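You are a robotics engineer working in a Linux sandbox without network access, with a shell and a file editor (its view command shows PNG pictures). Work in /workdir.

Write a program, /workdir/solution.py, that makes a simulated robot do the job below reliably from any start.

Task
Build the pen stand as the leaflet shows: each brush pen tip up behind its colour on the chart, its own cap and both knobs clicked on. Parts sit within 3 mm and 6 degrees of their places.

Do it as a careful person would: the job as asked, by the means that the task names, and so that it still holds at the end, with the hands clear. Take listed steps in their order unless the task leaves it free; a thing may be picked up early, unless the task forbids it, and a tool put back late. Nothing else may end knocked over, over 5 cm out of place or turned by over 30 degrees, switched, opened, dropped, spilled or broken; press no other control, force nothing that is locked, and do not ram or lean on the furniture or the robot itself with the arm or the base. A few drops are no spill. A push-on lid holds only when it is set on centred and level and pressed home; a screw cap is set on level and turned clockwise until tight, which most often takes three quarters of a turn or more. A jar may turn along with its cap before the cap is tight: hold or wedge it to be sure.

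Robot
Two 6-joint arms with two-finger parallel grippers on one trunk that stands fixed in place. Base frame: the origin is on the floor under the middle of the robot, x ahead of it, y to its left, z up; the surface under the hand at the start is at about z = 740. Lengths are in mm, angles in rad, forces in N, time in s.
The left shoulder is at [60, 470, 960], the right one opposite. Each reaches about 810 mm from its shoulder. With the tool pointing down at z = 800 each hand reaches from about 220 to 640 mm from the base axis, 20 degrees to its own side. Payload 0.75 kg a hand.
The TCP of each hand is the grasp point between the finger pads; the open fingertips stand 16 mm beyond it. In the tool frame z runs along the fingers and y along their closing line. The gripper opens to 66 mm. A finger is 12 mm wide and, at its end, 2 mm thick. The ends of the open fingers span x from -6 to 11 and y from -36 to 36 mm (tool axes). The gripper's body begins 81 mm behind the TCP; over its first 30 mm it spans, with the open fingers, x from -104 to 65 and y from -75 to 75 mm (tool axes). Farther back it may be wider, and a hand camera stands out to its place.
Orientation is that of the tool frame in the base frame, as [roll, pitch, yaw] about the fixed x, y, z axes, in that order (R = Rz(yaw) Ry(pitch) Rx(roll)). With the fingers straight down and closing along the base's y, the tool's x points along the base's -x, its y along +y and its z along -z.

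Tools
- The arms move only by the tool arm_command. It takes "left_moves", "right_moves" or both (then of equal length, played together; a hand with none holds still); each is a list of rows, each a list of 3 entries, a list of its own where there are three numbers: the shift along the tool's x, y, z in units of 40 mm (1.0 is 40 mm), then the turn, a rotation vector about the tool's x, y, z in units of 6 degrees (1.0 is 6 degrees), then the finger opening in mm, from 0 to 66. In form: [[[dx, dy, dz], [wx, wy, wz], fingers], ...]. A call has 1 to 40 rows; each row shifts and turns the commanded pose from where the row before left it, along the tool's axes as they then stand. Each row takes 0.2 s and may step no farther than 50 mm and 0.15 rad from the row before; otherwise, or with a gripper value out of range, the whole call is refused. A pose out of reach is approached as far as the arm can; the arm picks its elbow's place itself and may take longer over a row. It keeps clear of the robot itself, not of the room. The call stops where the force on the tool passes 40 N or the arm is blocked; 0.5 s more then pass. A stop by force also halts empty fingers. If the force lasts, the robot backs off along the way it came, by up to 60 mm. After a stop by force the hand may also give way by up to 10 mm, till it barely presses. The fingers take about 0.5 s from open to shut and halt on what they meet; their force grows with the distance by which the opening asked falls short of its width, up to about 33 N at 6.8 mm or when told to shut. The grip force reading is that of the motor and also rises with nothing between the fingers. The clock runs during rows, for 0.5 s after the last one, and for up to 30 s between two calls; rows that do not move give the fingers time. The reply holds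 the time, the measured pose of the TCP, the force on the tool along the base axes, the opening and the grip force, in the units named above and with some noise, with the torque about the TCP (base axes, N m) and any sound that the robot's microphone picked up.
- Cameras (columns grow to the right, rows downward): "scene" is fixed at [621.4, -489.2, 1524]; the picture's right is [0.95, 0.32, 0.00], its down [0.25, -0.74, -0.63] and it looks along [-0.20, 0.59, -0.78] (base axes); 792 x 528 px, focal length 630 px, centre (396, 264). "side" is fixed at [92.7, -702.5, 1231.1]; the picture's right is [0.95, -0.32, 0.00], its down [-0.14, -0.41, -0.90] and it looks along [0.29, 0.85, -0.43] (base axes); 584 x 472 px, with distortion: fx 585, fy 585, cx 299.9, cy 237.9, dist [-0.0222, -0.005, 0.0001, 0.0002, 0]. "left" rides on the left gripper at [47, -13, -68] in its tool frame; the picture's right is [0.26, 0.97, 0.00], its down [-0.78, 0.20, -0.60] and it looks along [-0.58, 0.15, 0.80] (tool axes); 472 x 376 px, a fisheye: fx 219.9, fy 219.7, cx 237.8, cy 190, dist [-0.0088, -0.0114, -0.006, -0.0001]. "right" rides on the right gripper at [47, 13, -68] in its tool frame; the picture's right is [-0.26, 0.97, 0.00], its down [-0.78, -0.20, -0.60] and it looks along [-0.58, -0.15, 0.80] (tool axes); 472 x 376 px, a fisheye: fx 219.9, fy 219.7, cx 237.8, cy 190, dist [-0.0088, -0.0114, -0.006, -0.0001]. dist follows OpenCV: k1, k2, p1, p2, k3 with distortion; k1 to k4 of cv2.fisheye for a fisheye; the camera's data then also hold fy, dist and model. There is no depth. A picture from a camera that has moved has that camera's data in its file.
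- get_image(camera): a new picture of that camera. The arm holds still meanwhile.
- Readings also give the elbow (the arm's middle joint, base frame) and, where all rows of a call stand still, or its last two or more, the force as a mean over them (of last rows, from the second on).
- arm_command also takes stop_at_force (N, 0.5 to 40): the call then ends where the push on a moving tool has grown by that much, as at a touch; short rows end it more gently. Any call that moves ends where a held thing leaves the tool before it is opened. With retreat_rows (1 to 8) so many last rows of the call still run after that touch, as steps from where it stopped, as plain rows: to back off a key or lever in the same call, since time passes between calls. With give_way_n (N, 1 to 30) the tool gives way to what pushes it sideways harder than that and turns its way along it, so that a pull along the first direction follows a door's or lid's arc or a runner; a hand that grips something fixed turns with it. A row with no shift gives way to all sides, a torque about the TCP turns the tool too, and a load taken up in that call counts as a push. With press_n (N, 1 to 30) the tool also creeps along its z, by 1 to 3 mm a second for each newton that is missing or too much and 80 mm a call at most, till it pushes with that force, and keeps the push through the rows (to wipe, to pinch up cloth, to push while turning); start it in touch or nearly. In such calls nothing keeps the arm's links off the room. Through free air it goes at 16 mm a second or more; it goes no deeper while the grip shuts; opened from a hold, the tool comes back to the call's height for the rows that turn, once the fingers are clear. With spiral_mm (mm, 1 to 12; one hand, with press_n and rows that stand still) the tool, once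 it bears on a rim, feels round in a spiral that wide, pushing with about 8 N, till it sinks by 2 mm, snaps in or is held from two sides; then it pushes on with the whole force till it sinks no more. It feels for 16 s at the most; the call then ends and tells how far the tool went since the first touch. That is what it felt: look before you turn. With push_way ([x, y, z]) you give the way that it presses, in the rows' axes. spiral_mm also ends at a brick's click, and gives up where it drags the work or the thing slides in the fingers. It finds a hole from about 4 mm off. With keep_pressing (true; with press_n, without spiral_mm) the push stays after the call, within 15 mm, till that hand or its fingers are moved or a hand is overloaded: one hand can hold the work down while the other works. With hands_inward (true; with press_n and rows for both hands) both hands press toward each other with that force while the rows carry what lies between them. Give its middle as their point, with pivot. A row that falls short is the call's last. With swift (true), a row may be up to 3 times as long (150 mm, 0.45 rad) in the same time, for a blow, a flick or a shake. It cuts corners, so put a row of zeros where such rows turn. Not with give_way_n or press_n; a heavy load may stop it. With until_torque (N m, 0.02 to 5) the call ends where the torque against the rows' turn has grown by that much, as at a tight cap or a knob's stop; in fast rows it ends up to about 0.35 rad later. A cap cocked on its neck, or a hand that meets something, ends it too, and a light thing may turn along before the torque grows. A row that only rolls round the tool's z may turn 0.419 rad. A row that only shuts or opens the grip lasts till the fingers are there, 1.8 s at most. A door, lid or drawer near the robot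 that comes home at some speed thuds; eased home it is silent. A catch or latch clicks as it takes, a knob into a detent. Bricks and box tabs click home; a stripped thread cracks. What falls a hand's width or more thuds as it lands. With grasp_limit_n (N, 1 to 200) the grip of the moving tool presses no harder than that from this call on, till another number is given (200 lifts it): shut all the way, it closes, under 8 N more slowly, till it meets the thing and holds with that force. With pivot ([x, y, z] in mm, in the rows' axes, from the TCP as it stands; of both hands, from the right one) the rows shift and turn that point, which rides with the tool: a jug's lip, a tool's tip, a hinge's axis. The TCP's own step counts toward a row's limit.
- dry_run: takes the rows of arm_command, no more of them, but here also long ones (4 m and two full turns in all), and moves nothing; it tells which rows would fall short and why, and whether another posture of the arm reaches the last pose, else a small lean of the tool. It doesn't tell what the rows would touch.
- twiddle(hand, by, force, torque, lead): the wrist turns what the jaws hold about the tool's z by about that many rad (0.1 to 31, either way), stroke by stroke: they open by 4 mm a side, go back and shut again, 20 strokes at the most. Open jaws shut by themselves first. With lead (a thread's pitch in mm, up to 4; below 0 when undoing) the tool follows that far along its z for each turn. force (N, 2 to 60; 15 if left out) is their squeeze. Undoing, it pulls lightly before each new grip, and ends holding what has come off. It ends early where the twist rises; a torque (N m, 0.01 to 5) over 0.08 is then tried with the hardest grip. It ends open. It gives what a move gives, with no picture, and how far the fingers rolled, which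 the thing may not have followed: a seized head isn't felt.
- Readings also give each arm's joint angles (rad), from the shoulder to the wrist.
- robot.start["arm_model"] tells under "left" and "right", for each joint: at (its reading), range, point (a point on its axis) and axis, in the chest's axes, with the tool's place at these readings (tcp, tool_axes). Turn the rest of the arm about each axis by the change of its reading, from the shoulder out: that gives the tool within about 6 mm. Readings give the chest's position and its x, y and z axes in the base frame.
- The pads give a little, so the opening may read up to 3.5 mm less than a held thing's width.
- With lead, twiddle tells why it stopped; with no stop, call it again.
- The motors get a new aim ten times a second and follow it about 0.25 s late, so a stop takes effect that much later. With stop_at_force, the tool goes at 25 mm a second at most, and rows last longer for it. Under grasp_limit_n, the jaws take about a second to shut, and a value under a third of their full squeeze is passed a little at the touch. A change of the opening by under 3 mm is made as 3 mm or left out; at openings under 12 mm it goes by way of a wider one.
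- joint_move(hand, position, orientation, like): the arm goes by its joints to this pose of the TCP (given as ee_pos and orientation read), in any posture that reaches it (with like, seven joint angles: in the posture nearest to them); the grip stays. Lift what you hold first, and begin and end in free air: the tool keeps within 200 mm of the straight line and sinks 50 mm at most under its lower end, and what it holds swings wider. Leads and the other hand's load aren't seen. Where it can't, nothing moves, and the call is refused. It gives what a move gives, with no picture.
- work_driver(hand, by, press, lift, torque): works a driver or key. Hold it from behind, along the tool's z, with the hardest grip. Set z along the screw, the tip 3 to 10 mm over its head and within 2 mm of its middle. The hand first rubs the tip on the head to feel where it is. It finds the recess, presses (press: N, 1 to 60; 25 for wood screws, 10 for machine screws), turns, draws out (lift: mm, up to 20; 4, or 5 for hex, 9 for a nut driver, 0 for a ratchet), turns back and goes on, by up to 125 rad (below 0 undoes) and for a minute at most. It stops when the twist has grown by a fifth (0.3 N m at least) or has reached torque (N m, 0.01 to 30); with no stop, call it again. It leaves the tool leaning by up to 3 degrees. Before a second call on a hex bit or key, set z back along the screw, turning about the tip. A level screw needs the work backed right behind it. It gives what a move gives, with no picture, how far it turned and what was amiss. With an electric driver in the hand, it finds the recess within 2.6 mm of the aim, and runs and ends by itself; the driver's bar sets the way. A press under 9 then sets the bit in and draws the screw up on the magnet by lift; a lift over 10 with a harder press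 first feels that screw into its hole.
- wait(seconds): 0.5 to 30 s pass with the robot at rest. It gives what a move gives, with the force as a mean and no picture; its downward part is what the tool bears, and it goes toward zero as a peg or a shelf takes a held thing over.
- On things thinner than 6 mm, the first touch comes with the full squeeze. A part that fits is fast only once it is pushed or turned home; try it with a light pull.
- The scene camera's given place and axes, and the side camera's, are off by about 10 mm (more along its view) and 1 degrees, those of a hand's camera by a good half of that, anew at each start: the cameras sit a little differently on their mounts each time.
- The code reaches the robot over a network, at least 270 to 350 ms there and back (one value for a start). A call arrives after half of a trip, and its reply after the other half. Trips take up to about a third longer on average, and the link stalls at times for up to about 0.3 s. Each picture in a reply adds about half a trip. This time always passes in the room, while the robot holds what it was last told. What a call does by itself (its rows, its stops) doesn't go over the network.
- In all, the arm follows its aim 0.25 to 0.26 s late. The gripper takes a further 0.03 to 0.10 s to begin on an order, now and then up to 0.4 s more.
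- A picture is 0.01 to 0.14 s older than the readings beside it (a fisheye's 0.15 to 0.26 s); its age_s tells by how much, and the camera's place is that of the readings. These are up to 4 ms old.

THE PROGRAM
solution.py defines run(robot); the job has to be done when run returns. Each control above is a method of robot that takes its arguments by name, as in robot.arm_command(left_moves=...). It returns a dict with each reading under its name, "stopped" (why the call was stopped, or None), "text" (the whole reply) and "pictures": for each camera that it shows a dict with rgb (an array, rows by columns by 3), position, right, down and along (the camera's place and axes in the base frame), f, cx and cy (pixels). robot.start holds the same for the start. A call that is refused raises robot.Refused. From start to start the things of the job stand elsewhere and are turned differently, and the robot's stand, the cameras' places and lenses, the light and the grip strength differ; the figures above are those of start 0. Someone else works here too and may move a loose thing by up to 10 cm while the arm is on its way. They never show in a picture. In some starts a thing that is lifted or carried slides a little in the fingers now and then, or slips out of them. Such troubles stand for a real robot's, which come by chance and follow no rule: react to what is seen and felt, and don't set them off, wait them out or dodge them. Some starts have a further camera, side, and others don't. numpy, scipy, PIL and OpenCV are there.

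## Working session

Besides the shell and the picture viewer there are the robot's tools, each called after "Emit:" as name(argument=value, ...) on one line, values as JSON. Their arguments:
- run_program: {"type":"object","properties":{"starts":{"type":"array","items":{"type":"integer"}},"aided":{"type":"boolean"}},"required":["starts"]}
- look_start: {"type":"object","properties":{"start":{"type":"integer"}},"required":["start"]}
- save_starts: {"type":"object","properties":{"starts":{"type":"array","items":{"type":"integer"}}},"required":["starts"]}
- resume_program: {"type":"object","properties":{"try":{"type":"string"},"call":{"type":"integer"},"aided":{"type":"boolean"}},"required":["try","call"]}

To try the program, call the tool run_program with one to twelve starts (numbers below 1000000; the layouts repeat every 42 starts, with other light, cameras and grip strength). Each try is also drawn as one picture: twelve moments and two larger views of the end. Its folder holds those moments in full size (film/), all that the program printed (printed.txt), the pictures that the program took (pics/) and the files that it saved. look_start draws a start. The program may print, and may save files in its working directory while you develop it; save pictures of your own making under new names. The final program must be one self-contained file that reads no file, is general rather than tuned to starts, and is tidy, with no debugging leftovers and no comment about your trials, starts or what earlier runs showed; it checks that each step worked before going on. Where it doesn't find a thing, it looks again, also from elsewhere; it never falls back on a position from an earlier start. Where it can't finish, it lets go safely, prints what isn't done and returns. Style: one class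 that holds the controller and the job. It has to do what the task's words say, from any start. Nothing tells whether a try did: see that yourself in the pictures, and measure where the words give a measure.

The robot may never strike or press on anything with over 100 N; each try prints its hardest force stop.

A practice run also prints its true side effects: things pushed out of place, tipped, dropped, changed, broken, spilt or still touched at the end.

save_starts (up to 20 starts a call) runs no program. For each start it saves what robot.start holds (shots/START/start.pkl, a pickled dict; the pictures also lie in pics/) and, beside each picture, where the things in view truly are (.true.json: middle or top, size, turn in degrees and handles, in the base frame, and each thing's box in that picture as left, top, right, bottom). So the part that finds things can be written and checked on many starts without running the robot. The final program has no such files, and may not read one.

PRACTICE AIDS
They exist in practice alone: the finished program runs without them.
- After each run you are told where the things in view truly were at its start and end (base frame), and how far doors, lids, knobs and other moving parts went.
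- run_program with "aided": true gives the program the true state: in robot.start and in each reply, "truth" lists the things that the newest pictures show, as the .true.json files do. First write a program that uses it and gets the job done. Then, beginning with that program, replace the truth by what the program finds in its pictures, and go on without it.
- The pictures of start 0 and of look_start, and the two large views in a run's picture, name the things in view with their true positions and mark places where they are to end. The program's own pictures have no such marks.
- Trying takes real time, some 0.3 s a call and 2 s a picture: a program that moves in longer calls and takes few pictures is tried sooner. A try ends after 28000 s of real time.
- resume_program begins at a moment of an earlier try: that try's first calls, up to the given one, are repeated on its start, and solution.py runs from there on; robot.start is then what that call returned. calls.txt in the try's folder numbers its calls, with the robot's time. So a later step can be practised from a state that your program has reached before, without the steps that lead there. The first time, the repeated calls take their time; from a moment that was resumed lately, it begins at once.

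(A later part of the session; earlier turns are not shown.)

Emit:
run_program(starts=[210,211,212,213,214,215,216,217,218,219,220,221])

```text
start 210: the program ran to its end; ended at 1895 s after 941 calls; force stops 1, the hardest at 44 N; side effects: none; picture: runs/048_start210/film.png
truly, at the start (base frame, mm): pen stand foot middle [468.0, 84.0, 752.0], turned -91.0 degrees; pillar middle [360.0, -270.0, 776.0], turned 94.0 degrees; pillar middle [529.0, -232.0, 776.0], turned -72.0 degrees; pen deck middle [371.0, -77.0, 756.0], turned -88.0 degrees; colour chart middle [559.0, 287.0, 765.0], turned -86.0 degrees; red brush pen middle [318.0, 236.0, 759.0], turned -78.0 degrees; orange brush pen middle [296.0, 342.0, 759.0], turned -78.0 degrees; yellow brush pen middle [332.0, 165.0, 759.0], turned -78.0 degrees; green brush pen middle [303.0, 307.0, 759.0], turned -78.0 degrees; blue brush pen middle [289.0, 377.0, 759.0], turned -78.0 degrees; purple brush pen middle [325.0, 200.0, 759.0], turned -78.0 degrees; pink brush pen middle [311.0, 271.0, 759.0], turned -78.0 degrees; pillar knob middle [530.0, -108.0, 765.0], turned -93.0 degrees; pillar knob middle [526.0, -168.0, 765.0], turned -93.0 degrees; red brush pen cap middle [272.0, -7.0, 768.0], turned -97.0 degrees; orange brush pen cap middle [272.0, -121.0, 758.0], turned 157.0 degrees
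truly, at the end (base frame, mm): pen stand foot middle [468.0, 84.0, 752.0], turned -91.0 degrees; pillar middle [475.0, -46.0, 787.0], turned 15.0 degrees; pillar middle [477.0, 214.0, 787.0], turned 53.0 degrees; pen deck middle [476.0, 85.0, 808.0], turned -91.0 degrees; colour chart middle [442.0, 84.0, 770.0], turned -91.0 degrees; red brush pen middle [476.0, 180.0, 818.0], turned 168.0 degrees; orange brush pen middle [476.0, 148.0, 818.0], turned -57.0 degrees; yellow brush pen middle [475.0, 116.0, 818.0], turned -57.0 degrees; green brush pen middle [480.0, 89.0, 831.0], turned -78.0 degrees; blue brush pen middle [475.0, 52.0, 819.0], turned -79.0 degrees; purple brush pen middle [475.0, 20.0, 818.0], turned -80.0 degrees; pink brush pen middle [474.0, -12.0, 818.0], turned -101.0 degrees; pillar knob middle [477.0, 214.0, 821.0], turned -32.0 degrees; pillar knob middle [475.0, -46.0, 821.0], turned -82.0 degrees; red brush pen cap middle [476.0, 180.0, 878.0], turned -48.0 degrees; orange brush pen cap middle [405.0, 107.0, 748.0], turned -34.0 degrees
At 1143 s the orange cap is not where it should be; recovering.
At 1299 s the yellow cap is not where it should be; recovering.
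At 1465 s the yellow cap is not where it should be; recovering.
Trouble: the yellow cap is not to be seen.
Trouble: the left hand has met something.
Not in place: yellow cap

start 211: the program ran to its end; ended at 1260 s after 651 calls; force stops 0; side effects: none; picture: runs/048_start211/film.png
truly, at the start (base frame, mm): pen stand foot middle [455.0, 17.0, 752.0], turned -92.0 degrees; pillar middle [442.0, -174.0, 776.0], turned -119.0 degrees; pillar middle [395.0, -393.0, 776.0], turned -136.0 degrees; pen deck middle [357.0, -190.0, 756.0], turned -90.0 degrees; colour chart middle [580.0, 125.0, 765.0], turned -88.0 degrees; red brush pen middle [309.0, 178.0, 759.0], turned -106.0 degrees; orange brush pen middle [338.0, 281.0, 759.0], turned -106.0 degrees; yellow brush pen middle [289.0, 107.0, 759.0], turned -106.0 degrees; green brush pen middle [328.0, 247.0, 759.0], turned -106.0 degrees; blue brush pen middle [348.0, 315.0, 759.0], turned -106.0 degrees; purple brush pen middle [298.0, 142.0, 759.0], turned -106.0 degrees; pink brush pen middle [318.0, 211.0, 759.0], turned -106.0 degrees; pillar knob middle [507.0, -259.0, 765.0], turned -95.0 degrees; pillar knob middle [502.0, -319.0, 765.0], turned -95.0 degrees; red brush pen cap middle [279.0, -197.0, 768.0], turned -100.0 degrees; orange brush pen cap middle [258.0, -315.0, 768.0], turned -100.0 degrees
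truly, at the end (base frame, mm): pen stand foot middle [455.0, 17.0, 752.0], turned -92.0 degrees; pillar middle [468.0, 147.0, 787.0], turned -149.0 degrees; pillar middle [459.0, -113.0, 787.0], turned -99.0 degrees; pen deck middle [464.0, 16.0, 808.0], turned 88.0 degrees; colour chart middle [430.0, 18.0, 770.0], turned -92.0 degrees; red brush pen middle [466.0, 113.0, 818.0], turned -80.0 degrees; orange brush pen middle [466.0, 81.0, 818.0], turned -82.0 degrees; yellow brush pen middle [464.0, 48.0, 818.0], turned -68.0 degrees; green brush pen middle [464.0, 17.0, 818.0], turned -99.0 degrees; blue brush pen middle [463.0, -15.0, 818.0], turned -81.0 degrees; purple brush pen middle [462.0, -48.0, 818.0], turned -80.0 degrees; pink brush pen middle [460.0, -79.0, 818.0], turned -96.0 degrees; pillar knob middle [468.0, 147.0, 821.0], turned -33.0 degrees; pillar knob middle [459.0, -113.0, 821.0], turned -61.0 degrees; red brush pen cap middle [466.0, 113.0, 878.0], turned -13.0 degrees; orange brush pen cap middle [466.0, 80.0, 878.0], turned 155.0 degrees
The pen stand is built.

start 212: the program ran to its end; ended at 1185 s after 641 calls; force stops 0; side effects: none; picture: runs/048_start212/film.png
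truly, at the start (base frame, mm): pen stand foot middle [478.0, 84.0, 752.0], turned -91.0 degrees; pillar middle [556.0, 73.0, 776.0], turned 114.0 degrees; pillar middle [574.0, -270.0, 776.0], turned 28.0 degrees; pen deck middle [380.0, -149.0, 756.0], turned -84.0 degrees; colour chart middle [555.0, 265.0, 765.0], turned -90.0 degrees; red brush pen middle [321.0, 223.0, 759.0], turned -105.0 degrees; orange brush pen middle [348.0, 327.0, 759.0], turned -105.0 degrees; yellow brush pen middle [303.0, 152.0, 759.0], turned -105.0 degrees; green brush pen middle [339.0, 292.0, 759.0], turned -105.0 degrees; blue brush pen middle [357.0, 361.0, 759.0], turned -105.0 degrees; purple brush pen middle [312.0, 187.0, 759.0], turned -105.0 degrees; pink brush pen middle [330.0, 256.0, 759.0], turned -105.0 degrees; pillar knob middle [461.0, -145.0, 765.0], turned -79.0 degrees; pillar knob middle [472.0, -204.0, 765.0], turned -79.0 degrees; red brush pen cap middle [294.0, -107.0, 768.0], turned -90.0 degrees; orange brush pen cap middle [293.0, -227.0, 768.0], turned -90.0 degrees
truly, at the end (base frame, mm): pen stand foot middle [478.0, 84.0, 752.0], turned -91.0 degrees; pillar middle [487.0, 214.0, 787.0], turned 56.0 degrees; pillar middle [484.0, -46.0, 787.0], turned 124.0 degrees; pen deck middle [485.0, 84.0, 808.0], turned -91.0 degrees; colour chart middle [452.0, 85.0, 770.0], turned -91.0 degrees; red brush pen middle [487.0, 179.0, 818.0], turned 172.0 degrees; orange brush pen middle [486.0, 147.0, 818.0], turned -69.0 degrees; yellow brush pen middle [486.0, 116.0, 818.0], turned -80.0 degrees; green brush pen middle [486.0, 84.0, 818.0], turned -86.0 degrees; blue brush pen middle [485.0, 52.0, 818.0], turned -88.0 degrees; purple brush pen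 middle [485.0, 20.0, 818.0], turned -102.0 degrees; pink brush pen middle [484.0, -13.0, 818.0], turned -102.0 degrees; pillar knob middle [487.0, 214.0, 821.0], turned -2.0 degrees; pillar knob middle [484.0, -46.0, 821.0], turned -107.0 degrees; red brush pen cap middle [487.0, 180.0, 878.0], turned -45.0 degrees; orange brush pen cap middle [486.0, 147.0, 878.0], turned -104.0 degrees
The pen stand is built.

start 213: the program ran to its end; ended at 1462 s after 730 calls; force stops 0; side effects: none; picture: runs/048_start213/film.png
truly, at the start (base frame, mm): pen stand foot middle [506.0, 37.0, 752.0], turned 88.0 degrees; pillar middle [407.0, -459.0, 776.0], turned 147.0 degrees; pillar middle [480.0, -313.0, 776.0], turned 28.0 degrees; pen deck middle [416.0, -286.0, 756.0], turned -82.0 degrees; colour chart middle [601.0, 168.0, 765.0], turned -85.0 degrees; red brush pen middle [357.0, 60.0, 759.0], turned -90.0 degrees; orange brush pen middle [357.0, 168.0, 759.0], turned -90.0 degrees; yellow brush pen middle [357.0, -13.0, 759.0], turned -90.0 degrees; green brush pen middle [357.0, 132.0, 759.0], turned -90.0 degrees; blue brush pen middle [357.0, 203.0, 759.0], turned -90.0 degrees; purple brush pen middle [357.0, 23.0, 759.0], turned -90.0 degrees; pink brush pen middle [357.0, 95.0, 759.0], turned -90.0 degrees; pillar knob middle [533.0, -327.0, 765.0], turned -60.0 degrees; pillar knob middle [563.0, -379.0, 765.0], turned -60.0 degrees; red brush pen cap middle [318.0, -230.0, 768.0], turned -84.0 degrees; orange brush pen cap middle [331.0, -349.0, 768.0], turned -84.0 degrees
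truly, at the end (base frame, mm): pen stand foot middle [506.0, 37.0, 752.0], turned 88.0 degrees; pillar middle [494.0, -93.0, 787.0], turned 100.0 degrees; pillar middle [501.0, 167.0, 787.0], turned 163.0 degrees; pen deck middle [497.0, 37.0, 808.0], turned 88.0 degrees; colour chart middle [531.0, 36.0, 770.0], turned 88.0 degrees; red brush pen middle [495.0, -59.0, 818.0], turned -106.0 degrees; orange brush pen middle [496.0, -27.0, 818.0], turned -113.0 degrees; yellow brush pen middle [497.0, 5.0, 818.0], turned -80.0 degrees; green brush pen middle [498.0, 37.0, 818.0], turned -123.0 degrees; blue brush pen middle [499.0, 70.0, 818.0], turned -58.0 degrees; purple brush pen middle [500.0, 100.0, 819.0], turned -65.0 degrees; pink brush pen middle [500.0, 133.0, 818.0], turned -103.0 degrees; pillar knob middle [501.0, 167.0, 821.0], turned 30.0 degrees; pillar knob middle [494.0, -93.0, 821.0], turned 44.0 degrees; red brush pen cap middle [495.0, -59.0, 878.0], turned 6.0 degrees; orange brush pen cap middle [496.0, -27.0, 878.0], turned -129.0 degrees
The pen stand is built.

start 214: the program ran to its end; ended at 1426 s after 692 calls; force stops 0; side effects: none; picture: runs/048_start214/film.png
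truly, at the start (base frame, mm): pen stand foot middle [469.0, -38.0, 752.0], turned -86.0 degrees; pillar middle [249.0, -345.0, 776.0], turned -110.0 degrees; pillar middle [397.0, -320.0, 776.0], turned -118.0 degrees; pen deck middle [354.0, -135.0, 756.0], turned -93.0 degrees; colour chart middle [574.0, 144.0, 765.0], turned -90.0 degrees; red brush pen middle [324.0, 131.0, 759.0], turned -80.0 degrees; orange brush pen middle [305.0, 237.0, 759.0], turned -80.0 degrees; yellow brush pen middle [337.0, 59.0, 759.0], turned -80.0 degrees; green brush pen middle [311.0, 202.0, 759.0], turned -80.0 degrees; blue brush pen middle [299.0, 272.0, 759.0], turned -80.0 degrees; purple brush pen middle [331.0, 94.0, 759.0], turned -80.0 degrees; pink brush pen middle [318.0, 165.0, 759.0], turned -80.0 degrees; pillar knob middle [452.0, -249.0, 765.0], turned -88.0 degrees; pillar knob middle [454.0, -309.0, 765.0], turned -88.0 degrees; red brush pen cap middle [268.0, -92.0, 768.0], turned -90.0 degrees; orange brush pen cap middle [254.0, -205.0, 758.0], turned 40.0 degrees
truly, at the end (base frame, mm): pen stand foot middle [469.0, -38.0, 752.0], turned -86.0 degrees; pillar middle [486.0, -168.0, 787.0], turned 12.0 degrees; pillar middle [468.0, 92.0, 787.0], turned 11.0 degrees; pen deck middle [476.0, -39.0, 808.0], turned -86.0 degrees; colour chart middle [443.0, -40.0, 770.0], turned -86.0 degrees; red brush pen middle [470.0, 58.0, 818.0], turned -77.0 degrees; orange brush pen middle [473.0, 26.0, 818.0], turned -93.0 degrees; yellow brush pen middle [475.0, -6.0, 819.0], turned -97.0 degrees; green brush pen middle [477.0, -39.0, 818.0], turned -97.0 degrees; blue brush pen middle [479.0, -70.0, 818.0], turned -123.0 degrees; purple brush pen middle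 [481.0, -102.0, 818.0], turned -111.0 degrees; pink brush pen middle [483.0, -134.0, 818.0], turned -53.0 degrees; pillar knob middle [468.0, 92.0, 821.0], turned -143.0 degrees; pillar knob middle [486.0, -168.0, 821.0], turned -78.0 degrees; red brush pen cap middle [470.0, 58.0, 878.0], turned -26.0 degrees; orange brush pen cap middle [473.0, 26.0, 878.0], turned 155.0 degrees
The pen stand is built.

start 215: the program ran to its end; ended at 1359 s after 674 calls; force stops 0; side effects: none; picture: runs/048_start215/film.png
truly, at the start (base frame, mm): pen stand foot middle [511.0, 114.0, 752.0], turned -87.0 degrees; pillar middle [490.0, -76.0, 776.0], turned -40.0 degrees; pillar middle [358.0, -279.0, 776.0], turned -30.0 degrees; pen deck middle [413.0, -107.0, 756.0], turned -89.0 degrees; colour chart middle [608.0, 264.0, 765.0], turned -90.0 degrees; red brush pen middle [347.0, 228.0, 759.0], turned -88.0 degrees; orange brush pen middle [344.0, 336.0, 759.0], turned -88.0 degrees; yellow brush pen middle [350.0, 155.0, 759.0], turned -88.0 degrees; green brush pen middle [345.0, 300.0, 759.0], turned -88.0 degrees; blue brush pen middle [343.0, 371.0, 759.0], turned -88.0 degrees; purple brush pen middle [349.0, 191.0, 759.0], turned -88.0 degrees; pink brush pen middle [346.0, 263.0, 759.0], turned -88.0 degrees; pillar knob middle [540.0, -183.0, 765.0], turned -69.0 degrees; pillar knob middle [562.0, -239.0, 765.0], turned -69.0 degrees; red brush pen cap middle [321.0, 10.0, 768.0], turned -88.0 degrees; orange brush pen cap middle [324.0, -110.0, 768.0], turned -88.0 degrees
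truly, at the end (base frame, mm): pen stand foot middle [511.0, 113.0, 752.0], turned -87.0 degrees; pillar middle [513.0, 244.0, 787.0], turned -81.0 degrees; pillar middle [525.0, -16.0, 787.0], turned -144.0 degrees; pen deck middle [518.0, 113.0, 808.0], turned -87.0 degrees; colour chart middle [485.0, 112.0, 770.0], turned -87.0 degrees; red brush pen middle [514.0, 209.0, 818.0], turned -60.0 degrees; orange brush pen middle [516.0, 177.0, 818.0], turned -52.0 degrees; yellow brush pen middle [517.0, 146.0, 818.0], turned -65.0 degrees; green brush pen middle [519.0, 114.0, 818.0], turned -79.0 degrees; blue brush pen middle [520.0, 81.0, 818.0], turned -61.0 degrees; purple brush pen middle [522.0, 50.0, 818.0], turned -97.0 degrees; pink brush pen middle [523.0, 17.0, 818.0], turned -99.0 degrees; pillar knob middle [513.0, 244.0, 821.0], turned -3.0 degrees; pillar knob middle [525.0, -16.0, 821.0], turned 10.0 degrees; red brush pen cap middle [514.0, 209.0, 878.0], turned -55.0 degrees; orange brush pen cap middle [516.0, 177.0, 878.0], turned -100.0 degrees
At 234 s the pillar slid in the fingers; recovering.
The pen stand is built.

start 216: the program ran to its end; ended at 1355 s after 731 calls; force stops 0; side effects: none; picture: runs/048_start216/film.png
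truly, at the start (base frame, mm): pen stand foot middle [517.0, -38.0, 752.0], turned -95.0 degrees; pillar middle [396.0, -317.0, 776.0], turned 65.0 degrees; pillar middle [297.0, -382.0, 776.0], turned 144.0 degrees; pen deck middle [411.0, -131.0, 756.0], turned -88.0 degrees; colour chart middle [615.0, 169.0, 765.0], turned -87.0 degrees; red brush pen middle [347.0, 156.0, 759.0], turned -84.0 degrees; orange brush pen middle [336.0, 264.0, 759.0], turned -84.0 degrees; yellow brush pen middle [354.0, 84.0, 759.0], turned -84.0 degrees; green brush pen middle [340.0, 228.0, 759.0], turned -84.0 degrees; blue brush pen middle [333.0, 298.0, 759.0], turned -84.0 degrees; purple brush pen middle [350.0, 119.0, 759.0], turned -84.0 degrees; pink brush pen middle [343.0, 191.0, 759.0], turned -84.0 degrees; pillar knob middle [569.0, -242.0, 765.0], turned -105.0 degrees; pillar knob middle [554.0, -300.0, 765.0], turned -105.0 degrees; red brush pen cap middle [303.0, -105.0, 768.0], turned -82.0 degrees; orange brush pen cap middle [320.0, -224.0, 768.0], turned -82.0 degrees
truly, at the end (base frame, mm): pen stand foot middle [518.0, -37.0, 752.0], turned -95.0 degrees; pillar middle [537.0, 92.0, 787.0], turned -38.0 degrees; pillar middle [516.0, -167.0, 787.0], turned 165.0 degrees; pen deck middle [526.0, -38.0, 808.0], turned -95.0 degrees; colour chart middle [492.0, -35.0, 770.0], turned -95.0 degrees; red brush pen middle [533.0, 58.0, 818.0], turned -84.0 degrees; orange brush pen middle [532.0, 26.0, 819.0], turned -106.0 degrees; yellow brush pen middle [529.0, -6.0, 818.0], turned -91.0 degrees; green brush pen middle [526.0, -38.0, 818.0], turned -102.0 degrees; blue brush pen middle [524.0, -69.0, 818.0], turned -105.0 degrees; purple brush pen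 middle [521.0, -102.0, 818.0], turned -123.0 degrees; pink brush pen middle [518.0, -133.0, 818.0], turned -15.0 degrees; pillar knob middle [537.0, 92.0, 821.0], turned -140.0 degrees; pillar knob middle [516.0, -167.0, 821.0], turned -97.0 degrees; red brush pen cap middle [533.0, 58.0, 878.0], turned -26.0 degrees; orange brush pen cap middle [532.0, 27.0, 878.0], turned -132.0 degrees
At 464 s the left hand does not get to the chart; recovering.
The pen stand is built.

start 217: the program ran to its end; ended at 1367 s after 723 calls; force stops 0; side effects: none; picture: runs/048_start217/film.png
truly, at the start (base frame, mm): pen stand foot middle [452.0, 51.0, 752.0], turned -90.0 degrees; pillar middle [613.0, 8.0, 776.0], turned -69.0 degrees; pillar middle [543.0, 43.0, 776.0], turned -142.0 degrees; pen deck middle [346.0, -147.0, 756.0], turned -89.0 degrees; colour chart middle [547.0, 220.0, 765.0], turned -84.0 degrees; red brush pen middle [309.0, 162.0, 759.0], turned -105.0 degrees; orange brush pen middle [338.0, 266.0, 759.0], turned -105.0 degrees; yellow brush pen middle [290.0, 92.0, 759.0], turned -105.0 degrees; green brush pen middle [328.0, 232.0, 759.0], turned -105.0 degrees; blue brush pen middle [347.0, 300.0, 759.0], turned -105.0 degrees; purple brush pen middle [299.0, 127.0, 759.0], turned -105.0 degrees; pink brush pen middle [318.0, 196.0, 759.0], turned -105.0 degrees; pillar knob middle [507.0, -204.0, 765.0], turned -124.0 degrees; pillar knob middle [473.0, -254.0, 765.0], turned -124.0 degrees; red brush pen cap middle [266.0, -65.0, 768.0], turned -88.0 degrees; orange brush pen cap middle [270.0, -185.0, 768.0], turned -88.0 degrees
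truly, at the end (base frame, mm): pen stand foot middle [450.0, 51.0, 752.0], turned -91.0 degrees; pillar middle [455.0, -79.0, 787.0], turned -100.0 degrees; pillar middle [461.0, 181.0, 787.0], turned -81.0 degrees; pen deck middle [458.0, 50.0, 808.0], turned 89.0 degrees; colour chart middle [425.0, 52.0, 770.0], turned -91.0 degrees; red brush pen middle [460.0, 146.0, 818.0], turned -67.0 degrees; orange brush pen middle [459.0, 115.0, 818.0], turned -83.0 degrees; yellow brush pen middle [459.0, 82.0, 818.0], turned -80.0 degrees; green brush pen middle [458.0, 50.0, 818.0], turned -85.0 degrees; blue brush pen middle [457.0, 19.0, 818.0], turned -85.0 degrees; purple brush pen middle [456.0, -13.0, 818.0], turned -116.0 degrees; pink brush pen middle [455.0, -46.0, 818.0], turned -103.0 degrees; pillar knob middle [461.0, 181.0, 821.0], turned -53.0 degrees; pillar knob middle [455.0, -79.0, 821.0], turned -145.0 degrees; red brush pen cap middle [460.0, 146.0, 878.0], turned 2.0 degrees; orange brush pen cap middle [459.0, 115.0, 878.0], turned -75.0 degrees
The pen stand is built.

start 218: the program ran to its end; ended at 1333 s after 697 calls; force stops 0; side effects: none; picture: runs/048_start218/film.png
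truly, at the start (base frame, mm): pen stand foot middle [517.0, 70.0, 752.0], turned -90.0 degrees; pillar middle [269.0, -290.0, 776.0], turned 151.0 degrees; pillar middle [432.0, -351.0, 776.0], turned 165.0 degrees; pen deck middle [426.0, -171.0, 756.0], turned -97.0 degrees; colour chart middle [599.0, 240.0, 765.0], turned -87.0 degrees; red brush pen middle [363.0, 149.0, 759.0], turned -97.0 degrees; orange brush pen middle [376.0, 256.0, 759.0], turned -97.0 degrees; yellow brush pen middle [354.0, 76.0, 759.0], turned -97.0 degrees; green brush pen middle [372.0, 220.0, 759.0], turned -97.0 degrees; blue brush pen middle [380.0, 291.0, 759.0], turned -97.0 degrees; purple brush pen middle [359.0, 112.0, 759.0], turned -97.0 degrees; pink brush pen middle [367.0, 183.0, 759.0], turned -97.0 degrees; pillar knob middle [583.0, -212.0, 765.0], turned -102.0 degrees; pillar knob middle [571.0, -271.0, 765.0], turned -102.0 degrees; red brush pen cap middle [317.0, -100.0, 768.0], turned -90.0 degrees; orange brush pen cap middle [317.0, -220.0, 768.0], turned -90.0 degrees
truly, at the end (base frame, mm): pen stand foot middle [517.0, 70.0, 752.0], turned -90.0 degrees; pillar middle [525.0, 200.0, 787.0], turned 124.0 degrees; pillar middle [524.0, -60.0, 787.0], turned -93.0 degrees; pen deck middle [524.0, 70.0, 808.0], turned -90.0 degrees; colour chart middle [491.0, 71.0, 770.0], turned -90.0 degrees; red brush pen middle [525.0, 166.0, 818.0], turned -80.0 degrees; orange brush pen middle [525.0, 134.0, 818.0], turned -66.0 degrees; yellow brush pen middle [525.0, 102.0, 818.0], turned -79.0 degrees; green brush pen middle [524.0, 70.0, 818.0], turned -100.0 degrees; blue brush pen middle [525.0, 38.0, 818.0], turned -102.0 degrees; purple brush pen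 middle [524.0, 6.0, 818.0], turned -101.0 degrees; pink brush pen middle [524.0, -26.0, 818.0], turned -132.0 degrees; pillar knob middle [525.0, 200.0, 821.0], turned -35.0 degrees; pillar knob middle [524.0, -60.0, 821.0], turned -60.0 degrees; red brush pen cap middle [525.0, 166.0, 878.0], turned -45.0 degrees; orange brush pen cap middle [525.0, 134.0, 878.0], turned -150.0 degrees
The pen stand is built.

start 219: the program ran to its end; ended at 1696 s after 816 calls; force stops 0; side effects: none; picture: runs/048_start219/film.png
truly, at the start (base frame, mm): pen stand foot middle [513.0, -28.0, 752.0], turned -86.0 degrees; pillar middle [651.0, 16.0, 776.0], turned 105.0 degrees; pillar middle [539.0, -440.0, 749.0], turned 154.0 degrees; pen deck middle [407.0, -211.0, 756.0], turned -97.0 degrees; colour chart middle [622.0, 163.0, 765.0], turned -101.0 degrees; red brush pen middle [374.0, 139.0, 759.0], turned -96.0 degrees; orange brush pen middle [386.0, 247.0, 759.0], turned -96.0 degrees; yellow brush pen middle [367.0, 67.0, 759.0], turned -96.0 degrees; green brush pen middle [382.0, 211.0, 759.0], turned -96.0 degrees; blue brush pen middle [389.0, 282.0, 759.0], turned -96.0 degrees; purple brush pen middle [371.0, 102.0, 759.0], turned -96.0 degrees; pink brush pen middle [378.0, 174.0, 759.0], turned -96.0 degrees; pillar knob middle [526.0, -280.0, 765.0], turned -118.0 degrees; pillar knob middle [497.0, -333.0, 765.0], turned -118.0 degrees; red brush pen cap middle [304.0, -160.0, 768.0], turned -95.0 degrees; orange brush pen cap middle [276.0, -271.0, 758.0], turned -77.0 degrees
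truly, at the end (base frame, mm): pen stand foot middle [513.0, -26.0, 752.0], turned -85.0 degrees; pillar middle [510.0, 104.0, 787.0], turned 61.0 degrees; pillar middle [531.0, -155.0, 787.0], turned -73.0 degrees; pen deck middle [521.0, -26.0, 808.0], turned 95.0 degrees; colour chart middle [487.0, -28.0, 770.0], turned -85.0 degrees; red brush pen middle [513.0, 70.0, 818.0], turned 175.0 degrees; orange brush pen middle [515.0, 38.0, 819.0], turned -96.0 degrees; yellow brush pen middle [518.0, 6.0, 818.0], turned -80.0 degrees; green brush pen middle [521.0, -25.0, 818.0], turned -95.0 degrees; blue brush pen middle [523.0, -58.0, 818.0], turned -90.0 degrees; purple brush pen middle [526.0, -89.0, 818.0], turned -104.0 degrees; pink brush pen middle [529.0, -122.0, 818.0], turned 17.0 degrees; pillar knob middle [510.0, 104.0, 821.0], turned -143.0 degrees; pillar knob middle [531.0, -155.0, 821.0], turned 175.0 degrees; red brush pen cap middle [513.0, 70.0, 878.0], turned -17.0 degrees; orange brush pen cap middle [515.0, 38.0, 878.0], turned 110.0 degrees
At 270 s the right hand does not get to the pillar; recovering.
At 296 s the right hand does not get to the pillar; recovering.
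At 317 s the right hand does not get to the pillar; recovering.
At 348 s the right hand does not get to the pillar; recovering.
The pen stand is built.

start 220: the program ran to its end; ended at 1206 s after 632 calls; force stops 0; side effects: none; picture: runs/048_start220/film.png
truly, at the start (base frame, mm): pen stand foot middle [460.0, 63.0, 752.0], turned -86.0 degrees; pillar middle [599.0, -59.0, 776.0], turned 101.0 degrees; pillar middle [606.0, 52.0, 776.0], turned 90.0 degrees; pen deck middle [362.0, -144.0, 756.0], turned -86.0 degrees; colour chart middle [595.0, 210.0, 765.0], turned -109.0 degrees; red brush pen middle [321.0, 191.0, 759.0], turned -85.0 degrees; orange brush pen middle [312.0, 298.0, 759.0], turned -85.0 degrees; yellow brush pen middle [326.0, 118.0, 759.0], turned -85.0 degrees; green brush pen middle [315.0, 262.0, 759.0], turned -85.0 degrees; blue brush pen middle [309.0, 333.0, 759.0], turned -85.0 degrees; purple brush pen middle [324.0, 154.0, 759.0], turned -85.0 degrees; pink brush pen middle [318.0, 226.0, 759.0], turned -85.0 degrees; pillar knob middle [554.0, -138.0, 765.0], turned -126.0 degrees; pillar knob middle [518.0, -186.0, 765.0], turned -126.0 degrees; red brush pen cap middle [267.0, -78.0, 768.0], turned -83.0 degrees; orange brush pen cap middle [281.0, -198.0, 768.0], turned -83.0 degrees
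truly, at the end (base frame, mm): pen stand foot middle [460.0, 63.0, 752.0], turned -86.0 degrees; pillar middle [476.0, -67.0, 787.0], turned 179.0 degrees; pillar middle [458.0, 193.0, 787.0], turned 3.0 degrees; pen deck middle [467.0, 62.0, 808.0], turned -86.0 degrees; colour chart middle [434.0, 61.0, 770.0], turned -86.0 degrees; red brush pen middle [461.0, 158.0, 818.0], turned 175.0 degrees; orange brush pen middle [463.0, 126.0, 818.0], turned -75.0 degrees; yellow brush pen middle [465.0, 95.0, 818.0], turned -63.0 degrees; green brush pen middle [467.0, 63.0, 818.0], turned -83.0 degrees; blue brush pen middle [470.0, 31.0, 818.0], turned -99.0 degrees; purple brush pen middle [472.0, -2.0, 818.0], turned -75.0 degrees; pink brush pen middle [474.0, -33.0, 818.0], turned -81.0 degrees; pillar knob middle [458.0, 193.0, 821.0], turned -61.0 degrees; pillar knob middle [476.0, -67.0, 821.0], turned -124.0 degrees; red brush pen cap middle [461.0, 158.0, 878.0], turned -20.0 degrees; orange brush pen cap middle [463.0, 126.0, 878.0], turned -77.0 degrees
The pen stand is built.

start 221: the program ran to its end; ended at 543 s after 283 calls; force stops 0; side effects: none; picture: runs/048_start221/film.png
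truly, at the start (base frame, mm): pen stand foot middle [562.0, 66.0, 752.0], turned -91.0 degrees; pillar middle [616.0, -285.0, 776.0], turned 66.0 degrees; pillar middle [662.0, -179.0, 776.0], turned 118.0 degrees; pen deck middle [460.0, -192.0, 756.0], turned -87.0 degrees; colour chart middle [676.0, 141.0, 765.0], turned -90.0 degrees; red brush pen middle [384.0, 114.0, 759.0], turned -90.0 degrees; orange brush pen middle [384.0, 222.0, 759.0], turned -90.0 degrees; yellow brush pen middle [384.0, 41.0, 759.0], turned -90.0 degrees; green brush pen middle [384.0, 186.0, 759.0], turned -90.0 degrees; blue brush pen middle [384.0, 257.0, 759.0], turned -90.0 degrees; purple brush pen middle [384.0, 77.0, 759.0], turned -90.0 degrees; pink brush pen middle [384.0, 149.0, 759.0], turned -90.0 degrees; pillar knob middle [545.0, -159.0, 765.0], turned -92.0 degrees; pillar knob middle [543.0, -219.0, 765.0], turned -92.0 degrees; red brush pen cap middle [374.0, -146.0, 768.0], turned -101.0 degrees; orange brush pen cap middle [352.0, -264.0, 768.0], turned -101.0 degrees
truly, at the end (base frame, mm): pen stand foot middle [559.0, 65.0, 752.0], turned -93.0 degrees; pillar middle [561.0, -65.0, 787.0], turned 139.0 degrees; pillar middle [573.0, 194.0, 787.0], turned -123.0 degrees; pen deck middle [569.0, 98.0, 792.0], turned -92.0 degrees; colour chart middle [676.0, 141.0, 765.0], turned -90.0 degrees; red brush pen middle [384.0, 114.0, 759.0], turned -90.0 degrees; orange brush pen middle [384.0, 222.0, 759.0], turned -90.0 degrees; yellow brush pen middle [384.0, 41.0, 759.0], turned -90.0 degrees; green brush pen middle [384.0, 186.0, 759.0], turned -90.0 degrees; blue brush pen middle [384.0, 257.0, 759.0], turned -90.0 degrees; purple brush pen middle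 [384.0, 77.0, 759.0], turned -90.0 degrees; pink brush pen middle [384.0, 149.0, 759.0], turned -90.0 degrees; pillar knob middle [545.0, -159.0, 765.0], turned -92.0 degrees; pillar knob middle [543.0, -219.0, 765.0], turned -92.0 degrees; red brush pen cap middle [374.0, -146.0, 768.0], turned -101.0 degrees; orange brush pen cap middle [352.0, -264.0, 768.0], turned -101.0 degrees
At 312 s the deck is not where it should be; recovering.
At 388 s the deck is not where it should be; recovering.
Trouble: the deck is not to be seen.
Trouble: the deck is not to be seen.
Not in place: deck, knob, knob, chart, red pen, orange pen, yellow pen, green pen, blue pen, purple pen, pink pen, red cap, orange cap, yellow cap, green cap, blue cap, purple cap, pink cap
```

```bash
cd /workdir; cp solution.py dev/solution_048.py; cp -r src dev/src_048; cat dev/pp.py; awk '$2>=225 && $2<=400' runs/048_start221/calls.txt | grep get_image | awk '{printf "%s:%s ",$1,$2}'
```

```text
# montage of a run's own pictures: RUN first last [step] (index into the list of pictures) 
import sys,glob,cv2,numpy as np
d='/workdir/runs/'+sys.argv[1]
fs=sorted(glob.glob(d+'/pics/*.png'),key=lambda f:int(f.split('/')[-1].split('_')[0]))
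fs=[f for f in fs if not f.split('/')[-1].startswith('000')]
calls=[l.split()[0] for l in open(d+'/calls.txt') if 'get_image' in l]
a,b=int(sys.argv[2]),int(sys.argv[3]); st=int(sys.argv[4]) if len(sys.argv)>4 else 1; cols=int(sys.argv[5]) if len(sys.argv)>5 else 5
sel=[(c,f) for c,f in zip(calls,fs) if a<=int(c)<=b][::st]; print(len(fs),len(calls),len(sel))
ims=[]
for c,f in sel:
    im=cv2.imread(f)[0:300,36:436]; im=cv2.resize(im,None,fx=3.9/cols,fy=3.9/cols,interpolation=cv2.INTER_AREA); cv2.putText(im,c+f.split('_')[-1][0],(4,18),0,.6,(0,255,255),2); ims.append(im)
while len(ims)%cols: ims.append(0*ims[0])
cv2.imwrite('/workdir/v/a.png',np.vstack([np.hstack(ims[i:i+cols]) for i in range(0,len(ims),cols)]))
100:230.9 102:236.5 104:238.3 117:256.6 120:264.2 122:266.4 126:272.6 128:276.4 130:278.5 140:292.1 143:300.5 145:302.9 149:309.4 154:321.5 156:323.7 158:325.9 160:334.9 162:337.6 170:348.3 172:352.5 174:354.7 188:374.9 190:380.3 193:388.4 195:391.5 197:393.7 199:395.8 201:398.7 
```

View /workdir/runs/048_start221/film.png

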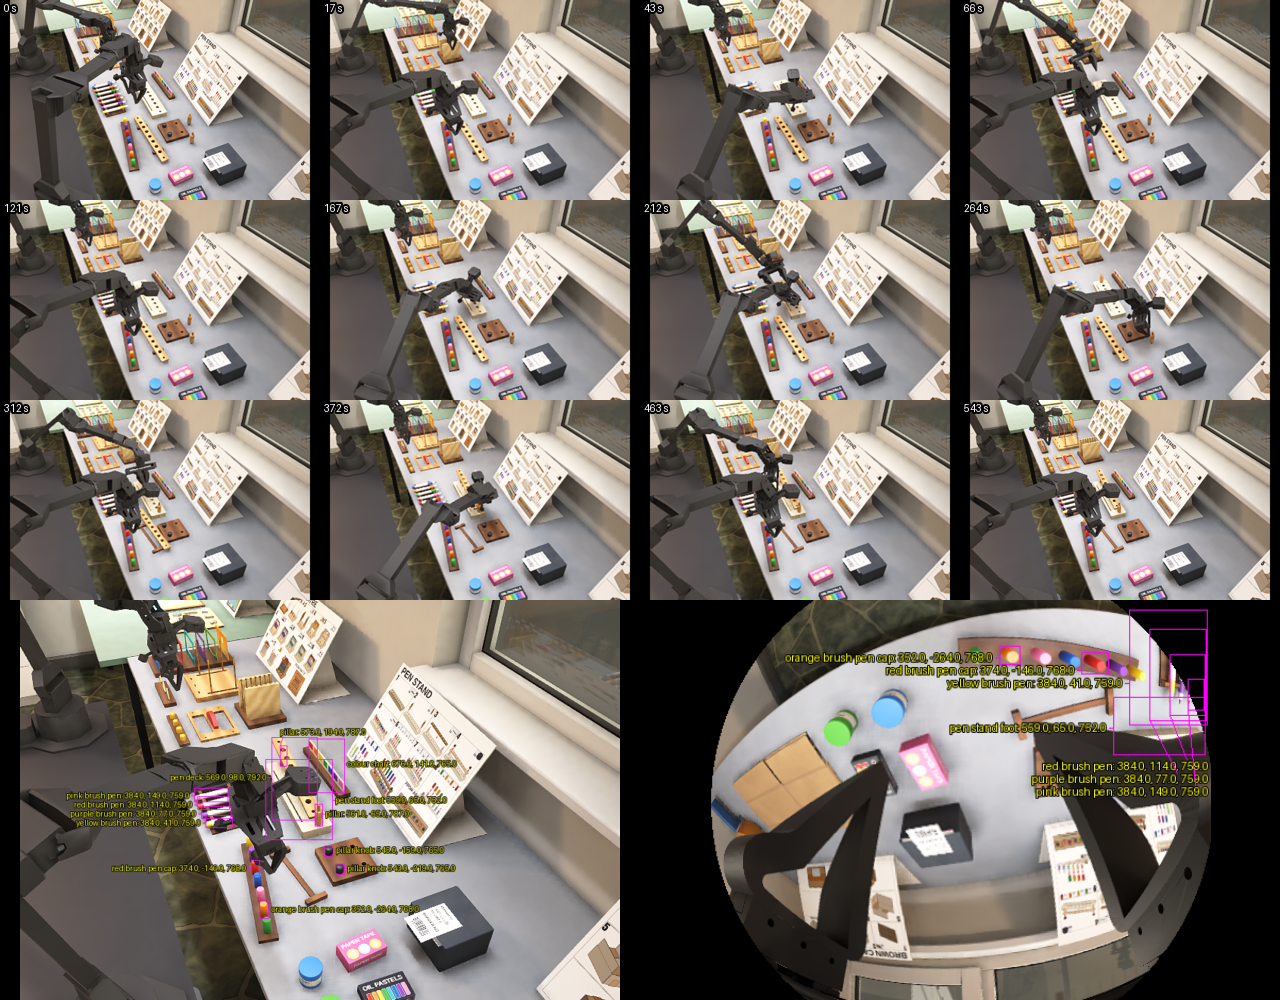

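```bash
cd /workdir && python3 dev/pp.py 048_start221 154 199 1 5; sed -n 210,246p src/b_shapes.py; grep -n "def resemblance" -A14 src/c_pictures.py
```

```text
102 102 14

FOOT = plate(
    294, 76, -24, 0, "cream",
    [hole(x, ROW_Y, 0, 7.5) for x in PEN_X] + [hole(x, ROW_Y, 0, 5) for x in PILLAR_X]
    + [line((-110, SLOT_Y + 1.8 * s, 0), (110, SLOT_Y + 1.8 * s, 0), (0, -s, 0), "cream", 8)
       for s in (-1, 1)],
    spots=[spots("cream", 1, [(x, y, 0) for x in 32 * np.arange(-3.5, 4) for y in (-12, 8, 30)]
                 + [(x, y, 0) for x in (-141, 141) for y in (-28, -10, 28)]),
           spots("cream", -0.5, [(x, ROW_Y, 0) for x in (*PEN_X, *PILLAR_X)]),
           spots("cream", -0.5, [(x, y, 0) for x in (-154, 154) for y in (-25, 0, 25)]
                 + [(x, y, 0) for x in PEN_X for y in (-45, 45)])],
    rests=[shift(z=24)], rack=None)
DECK = plate(
    290, 32, 0, 8, "tan",
    [hole(x, 0, 8, 7.6) for x in PEN_X] + [hole(x, 0, 8, 4.4) for x in PILLAR_X],
    spots=[spots("tan", 1, [(x, y, 8) for x in (*32 * np.arange(-3.5, 4), -140, 140)
                            for y in (-10, 0, 10)]),
           spots("tan", -0.5, [(x, y, 8) for x in PEN_X for y in (-26, 26)]),
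           spots("tan", -0.5, [(x, 0, 8) for x in (*PEN_X, -154, 154, -160, 160)])],
    rests=[shift(z=12), shift()], stopovers=[], entry=19.5, rims=[19.5], home=3, snap=False,
    pecks=1, hangs=[shift(z=19.5)] + [shift(z=10) @ turn("y", tilt) for tilt in (-0.075, 0.075)],
    rack=solid(block(-82, -68, -25, 25, -12, 0), block(68, 82, -25, 25, -12, 0),
               block(-68, 68, -8, 8, -12, 0)),
    grips=grips(32, [(x, 4, (x / 70) ** 2) for x in (0, -25, 25, -50, 50, -102, 102)],
                range(-54, 55, 9), (4, 9)))
CHART = Record(
    edges=chart_edges, solid=solid(block(-112, 112, -1.5, 1.5, 0, 40)), round=False,
    spots=[spots(colour, 1 / 7, [(x + dx, -1.5, 26) for dx in (-6, 0, 6)])
           for x, colour in zip(PEN_X, COLOURS)],
    rests=[shift(z=5)], stopovers=[], entry=6, rims=[6], home=3, snap=False, pecks=1,
    hangs=[shift(z=7) @ turn("y", tilt) for tilt in (-0.063, 0.063)],
    rack=solid(block(-119, 119, -17, 17, -5, 11)),
    nudges=[Record(pose=shift(end * 122, 0, 29) @ turn("y", end * radians(lean))
                   @ pointing(90, across, roll) @ shift(-3.5, 0, -15),
                   width=0, slack=0, cost=(lean / 40) ** 2 + (across / 30) ** 2)
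            for end, lean, across, roll
            in product((-1, 1), (0, 15, 30, 45), range(-40, 41, 10), (0, 180))],
185:def resemblance(shape, pose, views):
186-    """How well the colours in the views agree with a shape at a pose."""
187-    return sum(weight * evidence(views, material, apply(pose, points)[None]).mean()
188-               for material, weight, points in shape.spots)
189-
190-
191-def hollowness(view, face):
192-    """The logarithm of how much brighter the rim of a cap's end shows than its middle."""
193-    middle, rim = (sample(view.rgb, project(view, apply(face, ring(radius, 0, 24)))[None]).max(2)
194-                   for radius in (2.5, 6.3))
195-    return np.log((np.median(rim) + 10) / (middle.mean() + 10))
196-
197-
198-# The part of the table that is searched.
199-CELL = 3.0
```

View /workdir/v/a.png

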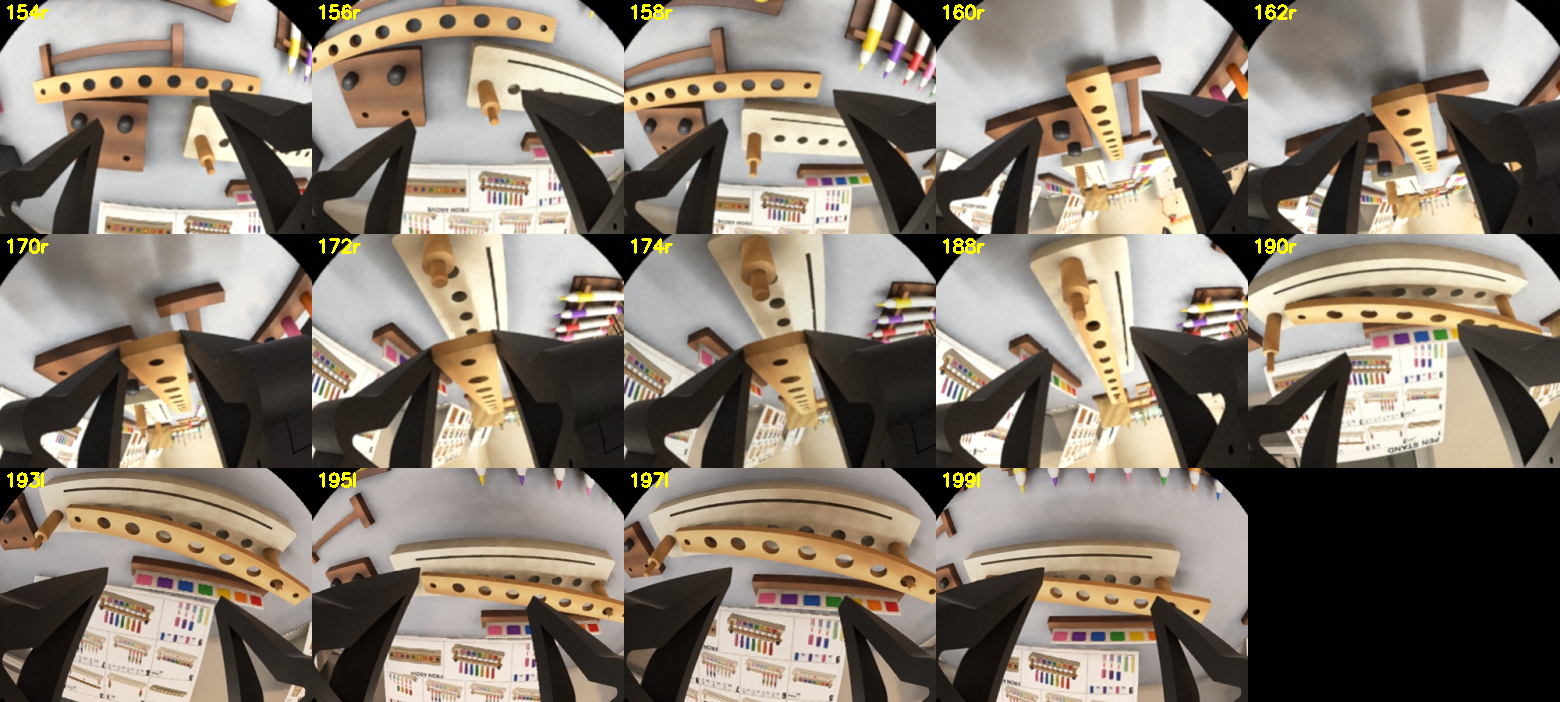

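```bash
cd /workdir && awk '$2>=1030 && $2<=1480' runs/048_start210/calls.txt | grep get_image | awk '{printf "%s:%d ",$1,$2}'
```

```text
493:1043 495:1045 500:1053 502:1074 504:1077 510:1095 512:1097 516:1103 518:1108 520:1110 535:1136 537:1143 539:1148 541:1150 543:1152 545:1157 547:1160 549:1163 551:1166 553:1168 555:1171 558:1177 560:1180 562:1182 564:1185 566:1188 568:1190 571:1198 573:1200 575:1202 578:1209 580:1211 582:1213 584:1224 587:1233 589:1244 591:1246 595:1253 597:1259 599:1261 615:1290 617:1299 619:1305 621:1308 623:1310 625:1316 627:1319 629:1322 631:1325 633:1327 635:1330 638:1336 640:1339 642:1341 644:1344 646:1346 648:1349 651:1356 653:1358 655:1360 657:1363 659:1365 661:1368 664:1380 666:1395 668:1398 670:1400 673:1407 675:1410 677:1412 679:1415 681:1418 683:1420 686:1426 688:1430 690:1433 692:1436 694:1438 696:1441 698:1454 700:1463 702:1465 705:1473 707:1475 709:1477 
```

View /workdir/runs/048_start210/film.png

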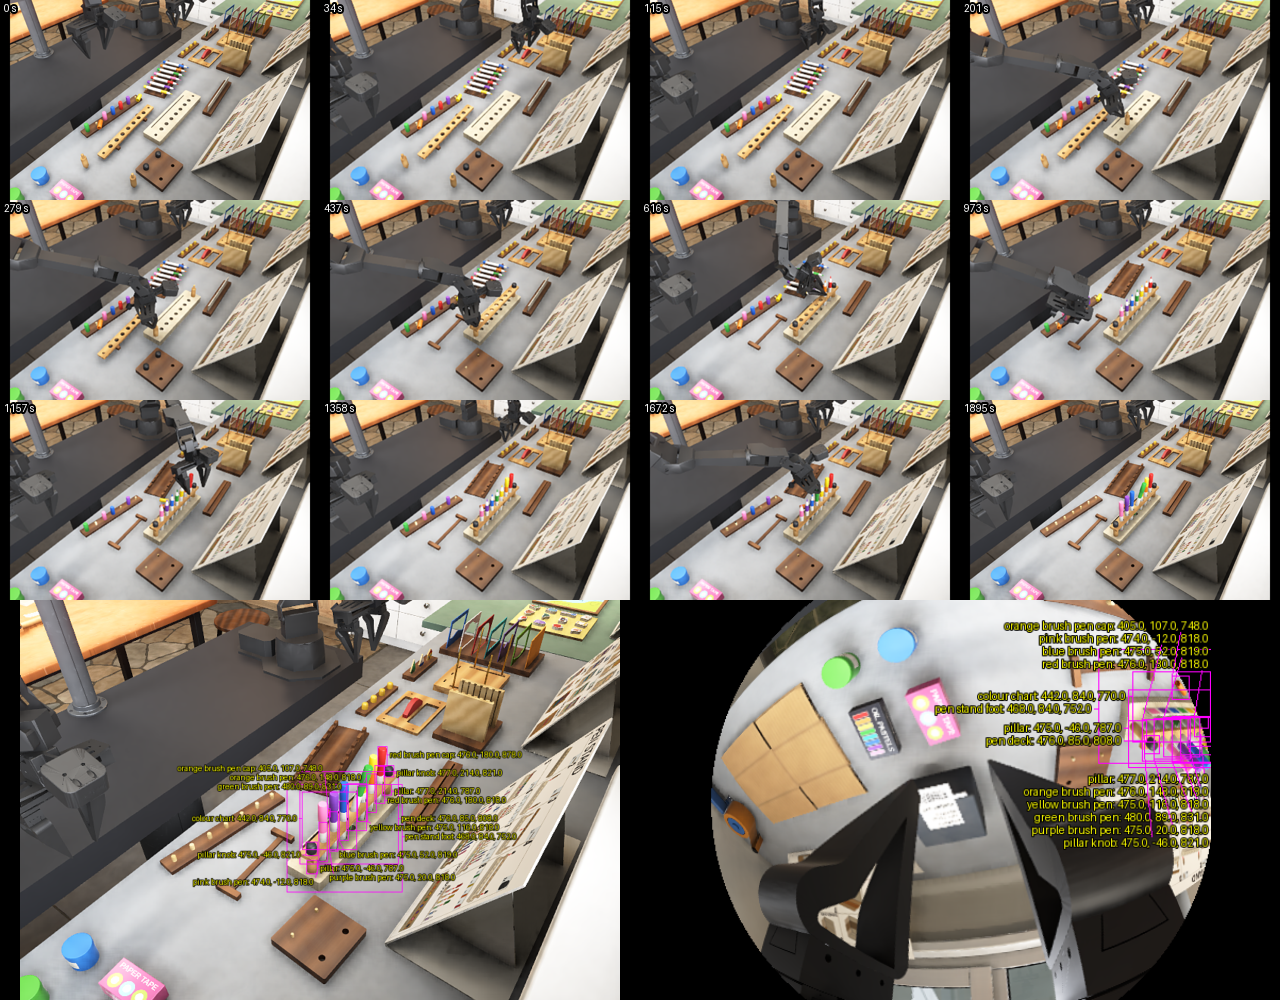

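```bash
cd /workdir && python3 dev/pp.py 048_start210 493 591 2 6; sed -n '/^def colour_maps\|^def materials\|^def evidence/,/^$/p' src/c_pictures.py; grep -n "^def \|^[A-Z_]* = " src/c_pictures.py src/b_shapes.py | cut -c1-110 | grep -i -E "colo|hue|evid|mater|tint"
```

```text
296 296 19
def evidence(views, material, points):
    """How much the views, near ones above all, show a material at a table of points: 0 to 1."""
    total, count = np.zeros((2, *points.shape[:2]), np.float32)
    for view in views:
        rays = apply(np.float32(inv(view.pose)), np.float32(points))
        pixels = project(view, rays)
        weight = sample(view.free, pixels) * 300 ** 2 / (rays ** 2).sum(-1)
        total += sample(likeness(view, material), pixels) * weight
        count += weight
    return total / (255 * (count + 0.3))

src/c_pictures.py:41:def edge_offsets(view, pixels, normals, materials, reach):
src/c_pictures.py:61:def slope_map(view, material, blur):
src/c_pictures.py:147:def in_hue(rgb, low, high, palest, fullest):
src/c_pictures.py:157:def likeness(view, material):
src/c_pictures.py:173:def evidence(views, material, points):
src/b_shapes.py:3:COLOURS = ("red", "orange", "yellow", "green", "blue", "purple", "pink")
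src/b_shapes.py:9:TINT = {name: unit(np.array(rgb) - np.mean(rgb)) for name, rgb in PAINT.items()}
src/b_shapes.py:15:BY_TINT_ALONE = ("cream", "dark", "facet")
src/b_shapes.py:21:HUES = {"red": ((-9, 8, 0.5, 1), (-10, 8, 0.32, 1)),
src/b_shapes.py:92:def line(a, b, outward, material, pitch=2.5):
src/b_shapes.py:139:def plate(length, width, low, high, material, marks, **more):
src/b_shapes.py:167:def spots(material, weight, points):
src/b_shapes.py:270:PEN = {colour: turned(
src/b_shapes.py:282:CAP = {colour: turned(
```

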